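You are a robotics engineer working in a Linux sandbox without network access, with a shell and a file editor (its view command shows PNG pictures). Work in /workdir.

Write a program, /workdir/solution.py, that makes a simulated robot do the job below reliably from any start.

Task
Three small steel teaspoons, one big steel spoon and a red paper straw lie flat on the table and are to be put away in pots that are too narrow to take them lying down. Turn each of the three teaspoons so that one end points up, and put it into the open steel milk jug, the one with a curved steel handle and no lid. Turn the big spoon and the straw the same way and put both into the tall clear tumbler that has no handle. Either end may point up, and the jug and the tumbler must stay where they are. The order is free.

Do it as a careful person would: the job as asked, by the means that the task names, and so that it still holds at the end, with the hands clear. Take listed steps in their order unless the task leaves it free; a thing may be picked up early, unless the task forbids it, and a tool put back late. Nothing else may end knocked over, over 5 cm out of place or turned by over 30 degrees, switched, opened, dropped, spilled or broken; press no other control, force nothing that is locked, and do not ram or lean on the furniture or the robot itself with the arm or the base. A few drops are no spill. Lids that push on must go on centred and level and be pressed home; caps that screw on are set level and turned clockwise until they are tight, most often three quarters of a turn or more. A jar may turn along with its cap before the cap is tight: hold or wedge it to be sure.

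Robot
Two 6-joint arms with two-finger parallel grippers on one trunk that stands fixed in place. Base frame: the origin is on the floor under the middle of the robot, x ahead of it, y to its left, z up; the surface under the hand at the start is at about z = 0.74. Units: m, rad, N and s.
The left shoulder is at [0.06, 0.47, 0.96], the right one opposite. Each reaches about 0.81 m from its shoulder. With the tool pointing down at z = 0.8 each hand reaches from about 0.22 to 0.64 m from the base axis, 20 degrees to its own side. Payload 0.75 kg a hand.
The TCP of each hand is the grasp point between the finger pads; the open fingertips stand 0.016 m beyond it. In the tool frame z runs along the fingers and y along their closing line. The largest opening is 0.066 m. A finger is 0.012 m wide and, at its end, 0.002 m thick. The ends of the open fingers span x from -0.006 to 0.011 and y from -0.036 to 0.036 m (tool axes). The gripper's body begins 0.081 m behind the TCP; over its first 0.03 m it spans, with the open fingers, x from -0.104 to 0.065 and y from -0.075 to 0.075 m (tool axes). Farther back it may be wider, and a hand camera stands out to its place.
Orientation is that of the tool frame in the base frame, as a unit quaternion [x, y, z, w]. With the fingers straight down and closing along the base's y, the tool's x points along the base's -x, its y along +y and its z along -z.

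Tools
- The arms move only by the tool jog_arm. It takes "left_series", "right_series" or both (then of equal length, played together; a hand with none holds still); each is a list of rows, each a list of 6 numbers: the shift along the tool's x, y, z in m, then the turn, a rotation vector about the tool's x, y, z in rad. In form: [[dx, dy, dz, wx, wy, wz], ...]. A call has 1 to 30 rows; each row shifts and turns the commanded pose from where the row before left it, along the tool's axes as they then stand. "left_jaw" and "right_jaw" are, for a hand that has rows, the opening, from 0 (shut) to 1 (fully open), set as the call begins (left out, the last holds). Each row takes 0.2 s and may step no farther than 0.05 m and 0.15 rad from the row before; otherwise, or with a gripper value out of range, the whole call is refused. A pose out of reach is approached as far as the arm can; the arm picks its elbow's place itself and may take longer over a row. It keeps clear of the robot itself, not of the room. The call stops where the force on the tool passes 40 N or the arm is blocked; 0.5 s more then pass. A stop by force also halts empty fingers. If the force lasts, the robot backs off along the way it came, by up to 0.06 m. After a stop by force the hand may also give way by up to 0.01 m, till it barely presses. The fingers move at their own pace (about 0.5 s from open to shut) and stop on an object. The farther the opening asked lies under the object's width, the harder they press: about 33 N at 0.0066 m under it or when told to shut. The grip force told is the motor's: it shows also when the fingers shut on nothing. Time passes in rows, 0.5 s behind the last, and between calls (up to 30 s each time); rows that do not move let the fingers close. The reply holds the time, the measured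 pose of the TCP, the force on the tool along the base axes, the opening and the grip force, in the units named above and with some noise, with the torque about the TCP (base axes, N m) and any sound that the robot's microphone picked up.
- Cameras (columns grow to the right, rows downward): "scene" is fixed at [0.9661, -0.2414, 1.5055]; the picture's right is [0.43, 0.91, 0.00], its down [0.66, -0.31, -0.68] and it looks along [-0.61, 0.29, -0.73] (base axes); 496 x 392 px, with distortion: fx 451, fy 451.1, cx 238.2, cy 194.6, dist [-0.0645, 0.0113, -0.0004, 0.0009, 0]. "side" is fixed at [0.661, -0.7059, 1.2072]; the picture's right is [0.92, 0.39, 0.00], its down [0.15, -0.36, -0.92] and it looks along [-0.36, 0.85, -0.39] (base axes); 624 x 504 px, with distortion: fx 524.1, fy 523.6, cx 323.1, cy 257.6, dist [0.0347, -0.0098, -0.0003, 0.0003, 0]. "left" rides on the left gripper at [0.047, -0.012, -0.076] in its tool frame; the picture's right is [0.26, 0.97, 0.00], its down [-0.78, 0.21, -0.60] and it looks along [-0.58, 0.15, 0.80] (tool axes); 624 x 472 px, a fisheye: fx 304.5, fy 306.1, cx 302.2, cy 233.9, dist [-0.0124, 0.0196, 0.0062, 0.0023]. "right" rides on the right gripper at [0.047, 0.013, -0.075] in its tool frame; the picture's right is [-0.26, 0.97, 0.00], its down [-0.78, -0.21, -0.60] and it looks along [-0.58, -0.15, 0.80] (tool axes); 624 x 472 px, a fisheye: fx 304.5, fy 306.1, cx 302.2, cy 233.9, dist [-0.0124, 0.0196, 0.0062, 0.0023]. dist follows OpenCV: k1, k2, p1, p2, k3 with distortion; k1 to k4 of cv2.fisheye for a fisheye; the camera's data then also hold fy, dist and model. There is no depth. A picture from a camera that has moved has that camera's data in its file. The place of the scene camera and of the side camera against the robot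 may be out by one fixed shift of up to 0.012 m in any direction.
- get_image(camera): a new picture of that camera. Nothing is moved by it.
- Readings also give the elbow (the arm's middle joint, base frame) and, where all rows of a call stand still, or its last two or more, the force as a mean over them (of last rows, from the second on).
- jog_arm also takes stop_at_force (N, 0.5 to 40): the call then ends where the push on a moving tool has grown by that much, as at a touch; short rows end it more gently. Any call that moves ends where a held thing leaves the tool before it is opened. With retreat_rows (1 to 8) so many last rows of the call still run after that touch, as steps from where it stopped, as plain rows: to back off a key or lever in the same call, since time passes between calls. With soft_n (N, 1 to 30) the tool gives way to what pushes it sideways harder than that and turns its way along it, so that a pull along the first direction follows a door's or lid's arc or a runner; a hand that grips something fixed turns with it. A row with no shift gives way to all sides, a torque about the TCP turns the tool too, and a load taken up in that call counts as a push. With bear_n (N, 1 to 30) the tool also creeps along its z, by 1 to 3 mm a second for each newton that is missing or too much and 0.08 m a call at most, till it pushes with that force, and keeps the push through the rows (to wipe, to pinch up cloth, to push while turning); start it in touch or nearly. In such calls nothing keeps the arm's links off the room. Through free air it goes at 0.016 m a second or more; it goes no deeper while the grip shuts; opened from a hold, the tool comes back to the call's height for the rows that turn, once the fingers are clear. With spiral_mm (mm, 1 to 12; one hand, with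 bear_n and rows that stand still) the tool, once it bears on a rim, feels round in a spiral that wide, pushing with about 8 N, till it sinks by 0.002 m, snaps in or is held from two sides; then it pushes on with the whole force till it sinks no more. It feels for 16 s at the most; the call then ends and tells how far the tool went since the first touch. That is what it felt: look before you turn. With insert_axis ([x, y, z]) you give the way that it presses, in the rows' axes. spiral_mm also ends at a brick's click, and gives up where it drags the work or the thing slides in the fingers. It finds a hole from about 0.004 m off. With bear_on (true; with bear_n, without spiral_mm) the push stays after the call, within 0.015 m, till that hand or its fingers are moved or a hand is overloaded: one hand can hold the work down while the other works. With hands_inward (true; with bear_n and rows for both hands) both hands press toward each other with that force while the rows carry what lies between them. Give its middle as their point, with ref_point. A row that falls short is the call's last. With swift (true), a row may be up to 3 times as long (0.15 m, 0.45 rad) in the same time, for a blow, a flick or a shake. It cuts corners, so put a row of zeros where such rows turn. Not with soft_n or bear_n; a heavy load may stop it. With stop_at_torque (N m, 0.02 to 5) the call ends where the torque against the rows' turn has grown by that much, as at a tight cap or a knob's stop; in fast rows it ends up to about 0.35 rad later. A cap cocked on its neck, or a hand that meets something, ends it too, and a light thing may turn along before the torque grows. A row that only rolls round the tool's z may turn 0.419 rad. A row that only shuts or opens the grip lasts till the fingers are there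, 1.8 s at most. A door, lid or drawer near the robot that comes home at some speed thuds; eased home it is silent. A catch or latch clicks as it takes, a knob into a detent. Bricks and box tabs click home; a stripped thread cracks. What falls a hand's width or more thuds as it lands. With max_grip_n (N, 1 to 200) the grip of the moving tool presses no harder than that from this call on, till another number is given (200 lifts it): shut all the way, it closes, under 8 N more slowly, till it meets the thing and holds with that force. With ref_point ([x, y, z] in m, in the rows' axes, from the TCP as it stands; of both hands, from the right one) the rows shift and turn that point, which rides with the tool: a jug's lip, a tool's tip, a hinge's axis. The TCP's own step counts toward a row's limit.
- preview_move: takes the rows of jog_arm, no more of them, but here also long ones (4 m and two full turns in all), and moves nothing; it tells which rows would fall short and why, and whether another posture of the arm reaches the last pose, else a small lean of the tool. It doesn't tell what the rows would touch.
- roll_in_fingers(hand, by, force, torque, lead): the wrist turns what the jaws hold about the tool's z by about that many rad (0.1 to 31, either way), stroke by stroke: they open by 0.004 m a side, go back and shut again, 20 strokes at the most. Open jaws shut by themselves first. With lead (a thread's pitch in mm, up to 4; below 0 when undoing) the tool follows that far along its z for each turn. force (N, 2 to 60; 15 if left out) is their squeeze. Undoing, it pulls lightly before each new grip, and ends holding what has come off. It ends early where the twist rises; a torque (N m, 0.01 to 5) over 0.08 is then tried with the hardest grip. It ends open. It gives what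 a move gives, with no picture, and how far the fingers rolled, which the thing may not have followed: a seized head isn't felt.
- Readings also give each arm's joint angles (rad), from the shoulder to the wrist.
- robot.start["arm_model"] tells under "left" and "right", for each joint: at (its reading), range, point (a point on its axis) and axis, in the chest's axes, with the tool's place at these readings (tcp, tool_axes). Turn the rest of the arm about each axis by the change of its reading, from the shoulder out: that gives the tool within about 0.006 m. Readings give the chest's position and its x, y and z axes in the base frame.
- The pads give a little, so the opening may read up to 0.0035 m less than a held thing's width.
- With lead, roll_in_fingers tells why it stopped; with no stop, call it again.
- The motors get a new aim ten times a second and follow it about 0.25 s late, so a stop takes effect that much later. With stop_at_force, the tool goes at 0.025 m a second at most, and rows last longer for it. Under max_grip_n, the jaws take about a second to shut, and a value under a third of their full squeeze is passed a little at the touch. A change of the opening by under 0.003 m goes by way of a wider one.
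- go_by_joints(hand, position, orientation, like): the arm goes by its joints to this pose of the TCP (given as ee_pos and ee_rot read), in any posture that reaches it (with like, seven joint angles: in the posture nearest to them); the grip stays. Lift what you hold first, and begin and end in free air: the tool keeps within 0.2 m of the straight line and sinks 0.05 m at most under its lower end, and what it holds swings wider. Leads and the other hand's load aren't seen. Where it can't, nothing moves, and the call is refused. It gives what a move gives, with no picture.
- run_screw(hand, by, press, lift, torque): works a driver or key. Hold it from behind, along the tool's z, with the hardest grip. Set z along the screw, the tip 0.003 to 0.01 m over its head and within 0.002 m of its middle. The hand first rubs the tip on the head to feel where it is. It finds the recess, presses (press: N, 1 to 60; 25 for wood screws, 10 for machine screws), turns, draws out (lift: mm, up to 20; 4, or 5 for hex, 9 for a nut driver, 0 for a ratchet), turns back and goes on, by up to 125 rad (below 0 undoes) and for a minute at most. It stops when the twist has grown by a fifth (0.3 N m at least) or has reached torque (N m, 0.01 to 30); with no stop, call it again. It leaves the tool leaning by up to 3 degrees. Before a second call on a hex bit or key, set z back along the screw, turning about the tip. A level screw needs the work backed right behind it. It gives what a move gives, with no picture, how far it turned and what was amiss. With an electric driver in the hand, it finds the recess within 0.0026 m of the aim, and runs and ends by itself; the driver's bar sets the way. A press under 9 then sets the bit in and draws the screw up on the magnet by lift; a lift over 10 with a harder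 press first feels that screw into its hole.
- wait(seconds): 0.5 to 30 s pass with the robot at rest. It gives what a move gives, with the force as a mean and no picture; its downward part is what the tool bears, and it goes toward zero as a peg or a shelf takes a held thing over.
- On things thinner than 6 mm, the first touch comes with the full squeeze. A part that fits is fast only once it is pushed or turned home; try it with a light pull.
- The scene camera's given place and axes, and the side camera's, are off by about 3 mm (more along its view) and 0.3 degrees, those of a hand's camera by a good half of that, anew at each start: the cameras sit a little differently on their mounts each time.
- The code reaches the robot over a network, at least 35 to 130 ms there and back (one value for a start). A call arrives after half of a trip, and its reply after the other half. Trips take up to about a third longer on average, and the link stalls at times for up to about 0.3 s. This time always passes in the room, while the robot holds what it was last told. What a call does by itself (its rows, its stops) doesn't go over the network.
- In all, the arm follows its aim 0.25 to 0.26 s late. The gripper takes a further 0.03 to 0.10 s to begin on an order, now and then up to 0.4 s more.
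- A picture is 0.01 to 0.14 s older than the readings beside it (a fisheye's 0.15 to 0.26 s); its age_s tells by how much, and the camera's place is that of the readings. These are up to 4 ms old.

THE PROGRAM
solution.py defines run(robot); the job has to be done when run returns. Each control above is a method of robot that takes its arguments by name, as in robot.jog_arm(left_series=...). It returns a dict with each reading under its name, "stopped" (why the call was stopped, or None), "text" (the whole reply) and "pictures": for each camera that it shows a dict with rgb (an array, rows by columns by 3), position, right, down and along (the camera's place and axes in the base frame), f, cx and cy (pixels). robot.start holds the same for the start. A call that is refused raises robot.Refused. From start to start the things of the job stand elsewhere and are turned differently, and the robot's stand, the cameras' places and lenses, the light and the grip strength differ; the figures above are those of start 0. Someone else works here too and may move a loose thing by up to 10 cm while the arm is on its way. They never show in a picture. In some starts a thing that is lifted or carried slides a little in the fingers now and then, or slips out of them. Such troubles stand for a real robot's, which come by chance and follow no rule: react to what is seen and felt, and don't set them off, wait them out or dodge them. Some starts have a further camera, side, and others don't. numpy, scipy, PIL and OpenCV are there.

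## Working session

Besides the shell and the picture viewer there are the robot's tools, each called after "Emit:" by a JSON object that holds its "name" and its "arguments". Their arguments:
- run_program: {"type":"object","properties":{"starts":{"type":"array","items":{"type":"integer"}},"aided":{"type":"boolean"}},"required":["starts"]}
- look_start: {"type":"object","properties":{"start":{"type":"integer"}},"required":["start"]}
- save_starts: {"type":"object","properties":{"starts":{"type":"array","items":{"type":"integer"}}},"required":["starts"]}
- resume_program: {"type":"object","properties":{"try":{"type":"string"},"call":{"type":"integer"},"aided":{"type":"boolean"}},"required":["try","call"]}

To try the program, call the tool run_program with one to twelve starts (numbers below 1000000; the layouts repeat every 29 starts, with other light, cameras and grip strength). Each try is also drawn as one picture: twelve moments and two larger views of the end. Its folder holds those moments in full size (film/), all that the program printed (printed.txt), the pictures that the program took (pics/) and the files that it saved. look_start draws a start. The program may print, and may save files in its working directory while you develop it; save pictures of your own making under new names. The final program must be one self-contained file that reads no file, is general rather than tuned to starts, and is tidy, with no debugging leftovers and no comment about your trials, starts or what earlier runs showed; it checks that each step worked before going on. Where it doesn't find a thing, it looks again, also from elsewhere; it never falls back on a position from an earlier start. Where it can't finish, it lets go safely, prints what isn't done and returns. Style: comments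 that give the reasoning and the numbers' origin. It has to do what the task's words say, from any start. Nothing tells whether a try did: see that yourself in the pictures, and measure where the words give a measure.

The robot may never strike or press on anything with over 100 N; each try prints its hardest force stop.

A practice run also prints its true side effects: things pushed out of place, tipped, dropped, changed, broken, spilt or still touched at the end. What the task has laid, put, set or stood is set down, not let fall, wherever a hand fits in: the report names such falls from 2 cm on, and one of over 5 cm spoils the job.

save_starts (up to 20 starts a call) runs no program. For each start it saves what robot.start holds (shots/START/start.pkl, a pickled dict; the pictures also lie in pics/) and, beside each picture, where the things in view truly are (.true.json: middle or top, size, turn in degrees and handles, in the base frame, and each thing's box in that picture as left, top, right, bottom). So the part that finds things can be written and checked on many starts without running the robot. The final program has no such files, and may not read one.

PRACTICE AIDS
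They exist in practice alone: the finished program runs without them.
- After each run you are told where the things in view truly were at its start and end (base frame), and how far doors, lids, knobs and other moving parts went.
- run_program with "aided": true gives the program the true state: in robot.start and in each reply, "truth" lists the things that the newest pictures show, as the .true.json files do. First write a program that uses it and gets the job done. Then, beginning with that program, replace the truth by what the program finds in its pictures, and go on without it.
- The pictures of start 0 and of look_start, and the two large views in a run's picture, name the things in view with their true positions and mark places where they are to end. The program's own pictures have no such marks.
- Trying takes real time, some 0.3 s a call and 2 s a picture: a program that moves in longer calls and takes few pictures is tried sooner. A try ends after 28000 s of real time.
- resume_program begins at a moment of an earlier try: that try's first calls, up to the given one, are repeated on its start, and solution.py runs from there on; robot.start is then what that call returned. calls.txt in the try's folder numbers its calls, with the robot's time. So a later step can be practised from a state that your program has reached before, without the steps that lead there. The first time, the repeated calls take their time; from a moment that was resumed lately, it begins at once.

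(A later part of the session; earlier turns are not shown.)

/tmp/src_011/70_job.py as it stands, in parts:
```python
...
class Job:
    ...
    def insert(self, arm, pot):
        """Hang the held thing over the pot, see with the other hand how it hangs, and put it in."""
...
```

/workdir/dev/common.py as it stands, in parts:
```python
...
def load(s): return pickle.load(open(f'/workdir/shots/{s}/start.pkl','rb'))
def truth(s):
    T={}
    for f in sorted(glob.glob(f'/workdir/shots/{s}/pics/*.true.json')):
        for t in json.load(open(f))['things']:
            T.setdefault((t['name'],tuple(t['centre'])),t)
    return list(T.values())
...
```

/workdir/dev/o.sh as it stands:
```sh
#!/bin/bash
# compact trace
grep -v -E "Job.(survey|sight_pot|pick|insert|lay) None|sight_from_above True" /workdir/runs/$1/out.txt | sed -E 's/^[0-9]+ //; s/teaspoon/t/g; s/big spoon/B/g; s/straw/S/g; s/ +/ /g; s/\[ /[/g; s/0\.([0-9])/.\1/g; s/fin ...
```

View /workdir/runs/012_start82/film.png

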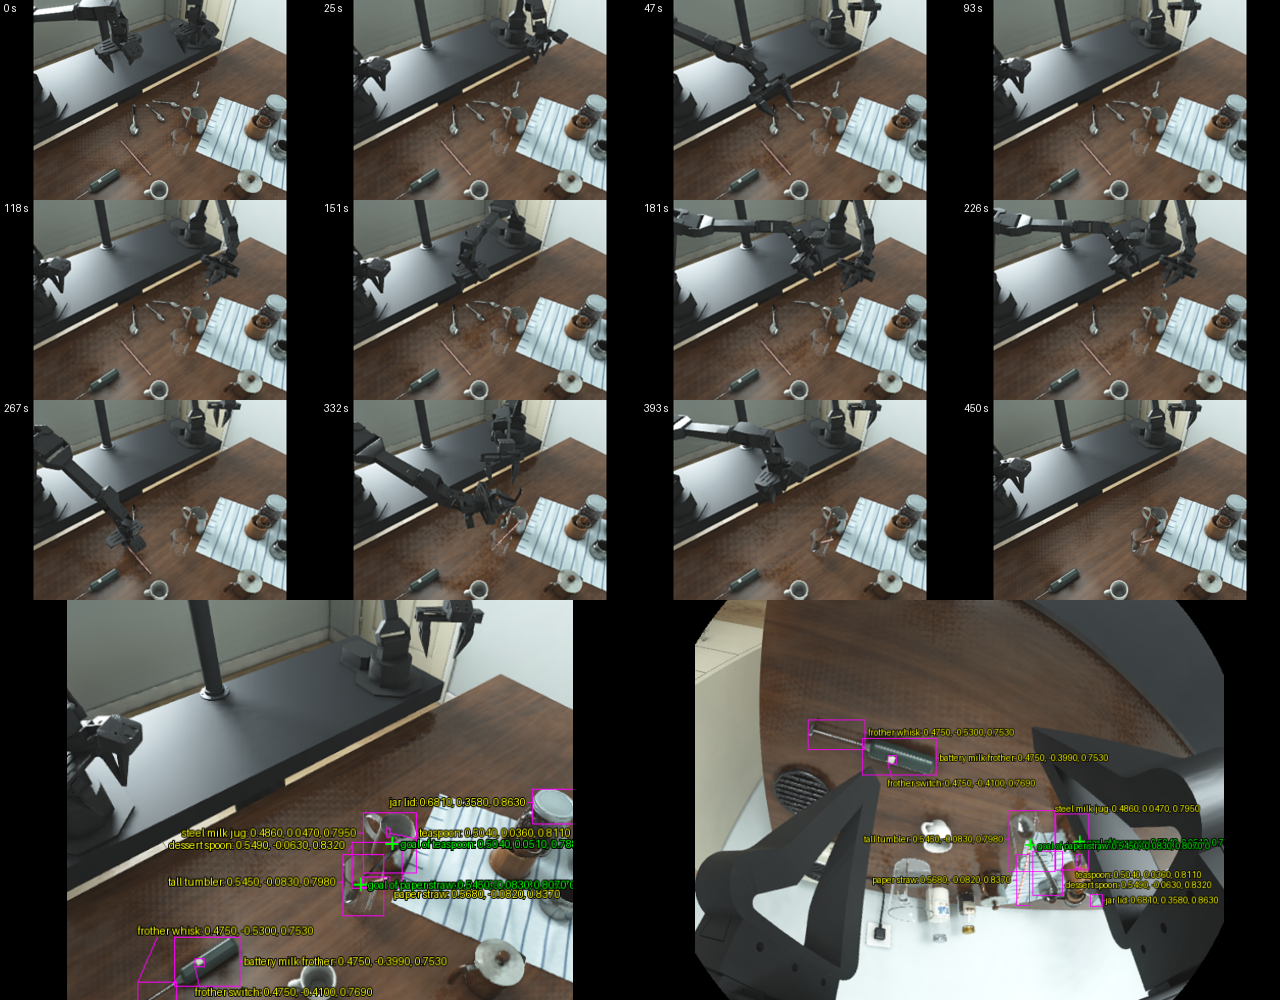

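```bash
cd /workdir; cat dev/endtruth.py; python3 dev/endtruth.py 012_start82 012_start72 012_start79 011_start60 2>&1 | cut -c1-400; cat dev/calls.py | head -40
```

```text
import sys,pickle,numpy as np
for name in sys.argv[1:]:
    L=pickle.load(open(f'/workdir/runs/{name}/log.pkl','rb')); T={}
    for c,kw,r in [x for x in L if x[0]=='get_image'][-14:]:
        for t in r.get('truth',[]):
            if 'spoon' in t['name'] or 'straw' in t['name']: T[t['name'][:3],tuple(np.round(t['centre'],3))]=1
    print(name,[(k[0],*map(float,k[1])) for k in T])
012_start82 [('tea', 0.502, 0.041, 0.81), ('tea', 0.501, 0.053, 0.807), ('tea', 0.504, 0.036, 0.811), ('des', 0.549, -0.063, 0.832), ('pap', 0.568, -0.082, 0.837)]
012_start72 [('tea', 0.548, 0.092, 0.809), ('tea', 0.561, 0.095, 0.812), ('tea', 0.558, 0.099, 0.811), ('des', 0.572, -0.15, 0.832), ('pap', 0.558, -0.177, 0.84)]
012_start79 [('tea', 0.557, 0.136, 0.807), ('tea', 0.555, 0.121, 0.811), ('tea', 0.56, 0.12, 0.812), ('des', 0.525, -0.008, 0.832), ('pap', 0.535, -0.001, 0.845)]
011_start60 [('tea', 0.591, 0.126, 0.811), ('tea', 0.588, 0.13, 0.81), ('tea', 0.59, 0.121, 0.812), ('des', 0.583, 0.011, 0.841), ('pap', 0.59, 0.022, 0.846)]
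import sys,pickle,numpy as np
np.set_printoptions(precision=4,suppress=True,linewidth=200)
L=pickle.load(open(f'/workdir/runs/{sys.argv[1]}/log.pkl','rb'))
for n in range(int(sys.argv[2]),int(sys.argv[3])):
    c,kw,r=L[n]
    if c=='get_image':
        print(n,'img',kw['camera'],[ (t['name'][:4],t['centre'],t.get('tilt')) for t in r.get('truth',[]) if len(sys.argv)>4 and sys.argv[4] in t['name']]); continue
    h='left' if 'left_series' in kw else 'right' if 'right_series' in kw else None
    if h is None: print(n,c); continue
    print(n,h[0],len(kw[h+'_series']),kw.get(h+'_jaw',''),r[h+'_ee_pos'],'F',r[h+'_wrist_force'],'gap',r[h+'_finger_gap'],r[h+'_grip_force'],(r['stopped'] or '')[:30],r.get('sound') or r.get('sounds') or '')
```

```bash
cd /workdir; dev/o.sh 012_start77 | cut -c1-330; python3 dev/calls.py 012_start77 193 201 "paper straw" | cut -c1-250;  python3 dev/calls.py 012_start79 180 190 "dessert spoon" | cut -c1-250
```

```text
45 calibrate .858 | rim [.288 [.561 -.018] 3.130] | rim [.144 [.628 -.131] -.020]
45 F [<t [.46 -.118] 351 s.70> <B [.454 -.197] 348 s.70> <t [.439 -.002] 123 s.67> <t [.422 .227] 90 s.60> <S [.314 -.311] 99 s.60>] | P 2.1 right [-.024 .209 0. 0. ] True>
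49 F [<t [.46 -.117] 351 s.73> <t [.439 -.003] 124 s.66> <t [.432 -.192] 346 s.28>] | I65 | H [<hold tip [-96.388 0. 3.391] pitch 1.4> .785] | rim [.155 [.56 -.017] 3.260] | I65 | P 5.9 left [-.01 .349 3.142 0. ] False>
78 F [<t [.439 -.002] 124 s.67>]
83 Job.pick SETBACK the fingers missed the t | P 5.9 left [-.01 .349 3.142 0. ] False>
89 F [<t [.374 .039] 126 s.31> <t [.39 .048] 111 s.24>]
89 Job.sight_from_above SETBACK the t isn't where it was
131 calibrate .869 | rim [.233 [.562 -.018] 3.180] | rim [.158 [.628 -.129] -.010]
131 F [<B [.454 -.197] 348 s.69> <t [.422 .228] 90 s.63> <t [.374 .041] 125 s.60> <S [.315 -.312] 99 s.59>] | P 3.0 left [-.024 .209 0. 0. ] True>
135 F [<t [.423 .228] 91 s.68>] | I-15 | H [<hold tip [-86.32 0. 26.525] pitch 11.2> .780] | rim [.176 [.559 -.016] 3.120] | I-15 | P 3.5 right [-.024 .314 0. 0. ] True>
165 F [<t [.371 .042] 125 s.45>] | I20 | H [<hold tip [-9.241 0. 43.448] pitch 16.3> .797] | rim [.191 [.559 -.018] 3.230] | I20 | P 7.0 right [0. -.175 3.142 -.559] False>
194 F [<S [.315 -.318] 100 s.57>]
200 Job.pick SETBACK the fingers missed the S | P 5.7 right [-.071 .524 0. 0. ] False>
206 F [<S [.315 -.315] 100 s.62>] | P 6.9 right [-.071 .349 0. .14 ] False> | plan_laying <S [.39 -.35] 112 s.00> | P .6 right [-.059 0. 0. 0. ] True>
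223 F [<S [.384 -.344] 113 s.57>] | I55 | H [<hold tip [-155.367 0. 24.94 ] pitch 5.2> .781] | rim [.108 [.626 -.126] -.070] | I55 | stand .977 | P .9 right [-.032 .209 0. 0. ] True>
256 F [<B [.454 -.198] 348 s.67>] | I55 | H [<hold tip [-126.316 0. 33.703] pitch 9.3> .755] | rim [.096 [.629 -.126] -.020] | I55 | stand .859
328 calibrate .927 | rim [.218 [.561 -.018] 3.150] | rim [.147 [.628 -.13 ] .000]
328 F [] | 193
193 img right [('pape', [0.315, -0.315, 0.743], 0)]
194 r 5 0.42424242424242425 [0.3234, -0.3201, 0.8912] F [-14.1, -4.8, 0.4] gap 0.0278 0.0  
195 r 7 0.42424242424242425 [0.3227, -0.3205, 0.7911] F [1.6, -0.8, 5.9] gap 0.0278 0.2  
196 r 8  [0.324, -0.3209, 0.7573] F [-11.1, -6.7, 12.7] gap 0.0269 0.2  
197 r 1 0.24242424242424243 [0.3257, -0.3205, 0.7544] F [-5.8, -3.6, 12.7] gap 0.0153 0.0  
198 r 1  [0.3261, -0.3203, 0.7548] F [-9.5, -3.2, 1.8] gap 0.0158 0.1  
199 r 2 0.0 [0.3273, -0.3197, 0.7551] F [-8.4, -3.4, 0.9] gap 0.0 22.0  
200 r 2 0.3333333333333333 [0.3264, -0.3199, 0.7556] F [-2.3, -2.8, 5.2] gap 0.0204 0.1  
180 r 1 0.42424242424242425 [0.2696, -0.0151, 0.8899] F [5.5, 12.8, 2.5] gap 0.0281 0.0  
181 r 7 0.42424242424242425 [0.273, -0.0145, 0.7946] F [1.5, 3.0, 6.1] gap 0.0281 0.0  
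182 r 9  [0.2689, -0.0114, 0.7559] F [-7.2, -17.6, 7.9] gap 0.0279 0.5  
183 r 1  [0.2692, -0.0107, 0.7558] F [4.3, 10.3, 0.3] gap 0.0287 1.5  
184 r 2 0.0 [0.2693, -0.0107, 0.7559] F [4.0, 10.7, 0.3] gap 0.0077 33.0  
185 r 2  [0.2725, -0.0167, 0.7615] F [7.0, 17.8, -8.9] gap 0.0077 33.2  
186 r 9  [0.2706, -0.0148, 0.8905] F [-0.2, -1.5, -9.0] gap 0.0001 22.8  
187 r 21  [0.271, -0.0137, 0.8959] F [4.1, 6.9, 4.9] gap 0.0001 22.3 stopped in row 1 (right hand): 
188 r 2 0.3333333333333333 [0.2707, -0.0149, 0.8926] F [1.6, 5.4, 2.3] gap 0.022 0.0  
189 go_by_joints
```

```bash
cd /workdir; cat dev/t_plan.py; for d in runs/01[012]_*; do if ls $d/pics | grep -q side; then echo -n "$(basename $d):S "; else echo -n "$(basename $d):- "; fi; done; echo; ls shots | wc -l; ls shots/0 shots/0/pics; cat shots/3/pics/*scene.true.json | head -c 1200
```

```text
import sys; sys.path.insert(0,'/workdir/dev')
from t_find import *
import common
for s in map(int,sys.argv[1:]):
    S=common.load(s); T=common.truth(s); arms=[Arm(Fake(S),h) for h in('left','right')]; pots=empty_pots(); t0=time.time()
    for n,p in pots.items(): p.place,y=true_pot(T,n); p.heading=np.radians(y)+np.pi
    things=[Thing(k,np.array(t['centre'][:2]),np.radians(t['yaw'])) for k in KINDS for t in T if t['name']==NAMES[k.name]]
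    out=[]; n=0
    while things and n<12:
        th=things.pop(0); pot=pots[th.kind.pot]; room=Room(np.zeros(GRID.shape[:2]),pots.values(),things); n+=1
        try: p=plan_pick(arms,room,pot,th)
        except Setback as e: out.append(th.kind.name[0]+':FAIL'); continue
        o=f'{th.kind.name[0]}:{p.arm.name[0].upper()}{p.cost:.1f}/{p.grasp[0]/th.kind.length+.5:.2f}/{np.degrees(p.grasp[1]):.0f}'
        if not p.direct:
            if p.grasp[2] and not th.kind.is_spoon: tt=replace(th,heading=th.heading+np.pi)
            else: tt=th
            p.arm.held=Hold.of(tt,*grasp_pose(th.place,th.heading,*p.grasp)); st=plan_laying(p.arm,arms,room,pot); things.insert(0,st); o+=f'/r{np.degrees(p.grasp[3]):.0f}>'; p.arm.held=None
        else:
            if p.grasp[2]: th=replace(th,heading=th.heading+np.pi); g=(-p.grasp[0],p.grasp[1])
            else: g=p.grasp
            h=Hold.of(th,*grasp_pose(th.place,th.heading,*g)); i=plan_insertion(p.arm,room,pot,h); pot.contents.append((th.kind,i.heading))
            o+=f'/d{((i.inside+i.tool@h.tip)[2]-POT_FLOOR)*1000:.0f}'
            other=arms[p.arm is arms[0]]
            try: plan_watch(other,pot,i.heading,arm_balls(p.arm,p.arm.posture(np.array([i.above,i.inside]),i.tool),hand_balls(.02)))
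            except Setback: o+='NOWATCH'
        out.append(o)
    print(s,' '.join(out),'%.0fs'%(time.time()-t0))
010_start0:S 010_start11:S 010_start26:S 010_start27:S 010_start5:S 010_start9:S 011_start59:S 011_start60:S 011_start61:S 011_start62:S 011_start63:S 011_start65:S 011_start66:S 011_start68:S 011_start70:S 011_start71:S 012_start64:S 012_start72:S 012_start73:S 012_start74:S 012_start75:S 012_start76:S 012_start77:S 012_start78:S 012_start79:S 012_start80:S 012_start81:S 012_start82:S 
40
shots/0:
pics
start.pkl

shots/0/pics:
000_left.json
000_left.png
000_left.true.json
000_right.json
000_right.png
000_right.true.json
000_scene.json
000_scene.png
000_scene.true.json
000_side.json
000_side.png
000_side.true.json
{"time_s": 0.0, "things": [{"name": "teaspoon", "centre": [0.37, 0.01, 0.747], "size": [0.14, 0.029, 0.014], "yaw": 0.0, "tilt": 0, "foot_top_z": [0.74, 0.754], "handles": [[0.351, 0.01, 0.747]], "box": [196, 223, 225, 274]}, {"name": "steel milk jug", "centre": [0.545, 0.128, 0.795], "size": [0.125, 0.086, 0.11], "yaw": -178.0, "tilt": 1, "foot_top_z": [0.739, 0.852], "handles": [[0.484, 0.126, 0.809]], "box": [205, 299, 250, 371]}, {"name": "teaspoon", "centre": [0.315, 0.147, 0.747], "size": [0.14, 0.029, 0.014], "yaw": 39.0, "tilt": 0, "foot_top_z": [0.74, 0.754], "handles": [[0.3, 0.135, 0.747]], "box": [266, 223, 291, 275]}, {"name": "teaspoon", "centre": [0.29, 0.298, 0.747], "size": [0.14, 0.029, 0.014], "yaw": 150.0, "tilt": 0, "foot_top_z": [0.74, 0.754], "handles": [[0.307, 0.288, 0.747]], "box": [321, 243, 368, 281]}, {"name": "dessert spoon", "centre": [0.35, -0.08, 0.749], "size": [0.189, 0.039, 0.018], "yaw": 0.0, "tilt": 0, "foot_top_z": [0.74, 0.758], "handles": [[0.324, -0.08, 0.748]], "box": [157, 196, 199, 261]}, {"name": "tall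 tumbler", "centre": [0.523, -0.15, 0.798], "size": [0.078, 0.076, 0.115], "yaw": -91.0, "tilt": 0, "foot_top_z": [0.74, 0.855], "box": [
```

```bash
cd /workdir; python3 - <<'E'
import pickle,glob
print([ (s, 'side' in pickle.load(open(f'shots/{s}/start.pkl','rb'))['pictures']) for s in range(40)])
for d in sorted(glob.glob('runs/01[012]_*')):
    L=pickle.load(open(d+'/log.pkl','rb')); print(d[5:], 'side' in L[0][2]['pictures'], end='; ')
E
cat dev/common.py; sed -n 1,25p dev/t_find.py
```

```text
[(0, True), (1, True), (2, True), (3, True), (4, True), (5, True), (6, True), (7, True), (8, True), (9, True), (10, True), (11, True), (12, True), (13, True), (14, True), (15, True), (16, True), (17, True), (18, True), (19, True), (20, True), (21, True), (22, True), (23, True), (24, True), (25, True), (26, True), (27, True), (28, True), (29, True), (30, True), (31, True), (32, True), (33, True), (34, True), (35, True), (36, True), (37, True), (38, True), (39, True)]
010_start0 True; 010_start11 True; 010_start26 True; 010_start27 True; 010_start5 True; 010_start9 True; 011_start59 True; 011_start60 True; 011_start61 True; 011_start62 True; 011_start63 True; 011_start65 True; 011_start66 True; 011_start68 True; 011_start70 True; 011_start71 True; 012_start64 True; 012_start72 True; 012_start73 True; 012_start74 True; 012_start75 True; 012_start76 True; 012_start77 True; 012_start78 True; 012_start79 True; 012_start80 True; 012_start81 True; 012_start82 True; import json,glob,pickle,numpy as np,cv2
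from scipy.spatial.transform import Rotation as Rot
def load(s): return pickle.load(open(f'/workdir/shots/{s}/start.pkl','rb'))
def truth(s):
    T={}
    for f in sorted(glob.glob(f'/workdir/shots/{s}/pics/*.true.json')):
        for t in json.load(open(f))['things']:
            T.setdefault((t['name'],tuple(t['centre'])),t)
    return list(T.values())
def project(p,P,R=None,C=None):
    if R is None: R=np.array([p['right'],p['down'],p['along']]).T
    if C is None: C=np.array(p['position'])
    X=(np.asarray(P,float)-C)@R
    d=p.get('dist',[0]*5); fx=p['f']; fy=p.get('fy',fx)
    if p.get('model')=='fisheye':
        r=np.hypot(X[...,0],X[...,1])+1e-12; th=np.arctan2(r,X[...,2]); t2=th*th
        td=th*(1+t2*(d[0]+t2*(d[1]+t2*(d[2]+t2*d[3]))))
        x=X[...,0]/r*td; y=X[...,1]/r*td
    else:
        x=X[...,0]/X[...,2]; y=X[...,1]/X[...,2]; r2=x*x+y*y
        k=1+r2*(d[0]+r2*(d[1]+r2*d[4]))
        x,y=x*k+2*d[2]*x*y+d[3]*(r2+2*x*x), y*k+d[2]*(r2+2*y*y)+2*d[3]*x*y
    return np.stack([fx*x+p['cx'],fy*y+p['cy']],-1)
def ortho(p,z,x0=0.1,x1=0.9,y0=-0.5,y1=0.5,res=0.001,R=None,C=None):
    xs=np.arange(x0,x1,res); ys=np.arange(y0,y1,res)
    X,Y=np.meshgrid(xs,ys,indexing='ij')
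    uv=project(p,np.stack([X,Y,X*0+z],-1),R,C).astype(np.float32)
    return cv2.remap(p['rgb'],uv[...,0],uv[...,1],cv2.INTER_CUBIC)
import sys; sys.path.insert(0,'/workdir/dev')
from off import *
NAMES={'teaspoon':'teaspoon','big spoon':'dessert spoon','straw':'paper straw','jug':'steel milk jug','tumbler':'tall tumbler'}
def true_pot(T,n):
    t=[t for t in T if t['name']==NAMES[n]][0]; c=np.array(t['centre'])
    if n=='jug': c=c-.0195*level(np.radians(t['yaw']))
    return c[:2],t['yaw']
def err(T,th):
    t=min([t for t in T if t['name']==NAMES[th.kind.name]],key=lambda t:norm(np.array(t['centre'][:2])-th.place))
    per=360 if th.kind.is_spoon else 180
    return ((th.place-t['centre'][:2])*1000).round().astype(int).tolist(),round((np.degrees(th.heading)-t['yaw']+per/2)%per-per/2)
if __name__=='__main__':
  for s in sys.argv[1:]:
    arms,V,T=load_cal(s); V=[v for v in V if v.carrier or v.call>0]; t=time.time()
    pots=empty_pots(); edges=rim_edges(V,.851); out=''
    P=GRID[::2,::2].reshape(-1,2); P=P[(P[:,0]>.22)&(np.abs(P[:,1])<.45)]
    for n,p in pots.items():
        c,y=true_pot(T,n); o=true_pot(T,'jug' if n!='jug' else 'tumbler')[0]
        a=fit_rim(p,edges,P[norm(P-c)<.02]); b=fit_rim(p,edges,P[norm(P-o)<.02]); f=fit_rim(p,edges,P[(norm(P-o)>.03)&(norm(P-c)>.03)])
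        p.place=a[1]; out+=f' {n} {a[0]:.2f} other {b[0]:.2f} false {f[0]:.2f} {((a[1]-c)*1000).round()} {(np.degrees(a[2])-y)%360:.0f}'
    print(s,out,'%.0f'%(time.time()-t))
    F=find_things(V,[pots['jug']])[:7]
    print('    ',' '.join(f'{th.kind.name[0]} {th.score:.2f} {err(T,th)}' if max(np.abs(err(T,th)[0]))<20 else f'X{th.kind.name[0]} {th.score:.2f} {th.place.round(2)}' for th in F),'%.0f'%(time.time()-t))
```

```bash
cd /workdir; export OMP_NUM_THREADS=1; cat dev/off.py | head -30; python3 - <<'E'
import sys; sys.path.insert(0,'dev')
import common, numpy as np
np.set_printoptions(precision=3,suppress=True,linewidth=200)
rows=[]
for s in range(29):
    T=common.truth(s)
    f=[t for t in T if t['name']=='battery milk frother']
    off=np.array(f[0]['centre'][:2])-[.525,-.349] if f else None
    te=sorted([t for t in T if t['name']=='teaspoon'],key=lambda t:t['centre'][1])
    o=[*te]+[[t for t in T if t['name']==n][0] for n in('dessert spoon','paper straw','steel milk jug','tall tumbler')]
    if off is None: print(s,'no frother'); continue
    rows.append(np.array([np.r_[np.array(t['centre'][:2])-off] for t in o])); print(s,off,end=' ')
R=np.array(rows); print(); 
for k in range(7): print(k,R[:,k].min(0),R[:,k].max(0),np.median(R[:,k],0))
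print(sorted({(t['name']) for s in range(29) for t in common.truth(s)}))
E
```

```text
"""offline helpers: rebuild views from a log"""
import sys,glob,pickle,numpy as np,cv2,time
src=''.join(open(f).read() for f in sorted(glob.glob('/workdir/src/*.py')))
exec(compile(src,'/tmp/all_src.py','exec')); open('/tmp/all_src.py','w').write(src)
np.set_printoptions(precision=3,suppress=True,linewidth=200)
class Fake:
    def __init__(s,start): s.start=start
def views_of(path,upto=None):
    L=pickle.load(open(path,'rb')); S=L[0][2]; arms=[Arm(Fake(S),h) for h in('left','right')]; by={a.name:a for a in arms}
    V=[]; T={}; fixed={}
    def add(r,n):
        for c,p in r['pictures'].items():
            v=View(p,arms,by.get(c),np.zeros(6) if c in by else fixed.setdefault(c,np.zeros(6))); v.cam=c; v.call=n; v.truth=r.get('truth'); V.append(v)
        for t in r.get('truth',[]): T.setdefault((t['name'],tuple(t['centre'])),t)
    add(S,0)
    for n,(c,kw,r) in enumerate(L[1:upto],1):
        if c=='get_image': add(r,n)
        elif 'left_ee_pos' in r:
            for a in arms: a.note(r)
    return arms,V,list(T.values())
def bgr(v): return np.clip(v.rgb[:,:,::-1],0,255).astype(np.uint8).copy()
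def montage(ims,nc,sc=1,out='/workdir/v/m.png'):
    ims=[cv2.cvtColor(i,cv2.COLOR_GRAY2BGR) if i.ndim==2 else i for i in ims]
    H=max(i.shape[0] for i in ims);W=max(i.shape[1] for i in ims); M=np.zeros((-(-len(ims)//nc)*H,nc*W,3),np.uint8)
    for k,i in enumerate(ims): M[k//nc*H:k//nc*H+i.shape[0],k%nc*W:k%nc*W+i.shape[1]]=i
    cv2.imwrite(out,cv2.resize(M,None,fx=sc,fy=sc,interpolation=cv2.INTER_AREA))
def label(im,t): cv2.putText(im,str(t),(5,20),0,0.6,(0,255,255),2); return im
def load_cal(s):
    d=f"/workdir/runs/005_start{s}" if isinstance(s,int) else "/workdir/runs/"+s
    arms,V,T=views_of(d+"/log.pkl",None if d.split("/")[-1][:3] in("005","007") else 45)
0 [0. 0.] 1 [ 0.   -0.05] 2 [0.   0.05] 3 [0. 0.] 4 [ 0.   -0.05] 5 [-0.05  0.  ] 6 [0. 0.] 7 [ 0.   -0.05] 8 no frother
9 [-0.05 -0.05] 10 [ 0.   -0.05] 11 no frother
12 no frother
13 no frother
14 [0. 0.] 15 no frother
16 [-0.05 -0.05] 17 [-0.05 -0.05] 18 [ 0.   -0.05] 19 [ 0.05 -0.1 ] 20 no frother
21 [-0.05  0.05] 22 no frother
23 [-0.05  0.  ] 24 no frother
25 [-0.05  0.05] 26 [-0.05  0.05] 27 [-0.05  0.  ] 28 [0.   0.05] 
0 [ 0.303 -0.027] [0.411 0.038] [0.37 0.01]
1 [0.266 0.08 ] [0.399 0.147] [0.36  0.103]
2 [0.285 0.157] [0.474 0.327] [0.342 0.262]
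3 [ 0.255 -0.169] [ 0.413 -0.025] [ 0.334 -0.089]
4 [ 0.265 -0.289] [ 0.496 -0.171] [ 0.374 -0.232]
5 [0.481 0.033] [0.611 0.133] [0.528 0.08 ]
6 [ 0.48  -0.152] [ 0.661 -0.005] [ 0.601 -0.077]
['battery milk frother', 'coffee bean jar', 'coffee funnel basket', 'dessert spoon', 'espresso cup', 'frother switch', 'frother whisk', 'jar lid', 'paper straw', 'steel milk jug', 'tall tumbler', 'teaspoon', 'wooden grounds cup']
```

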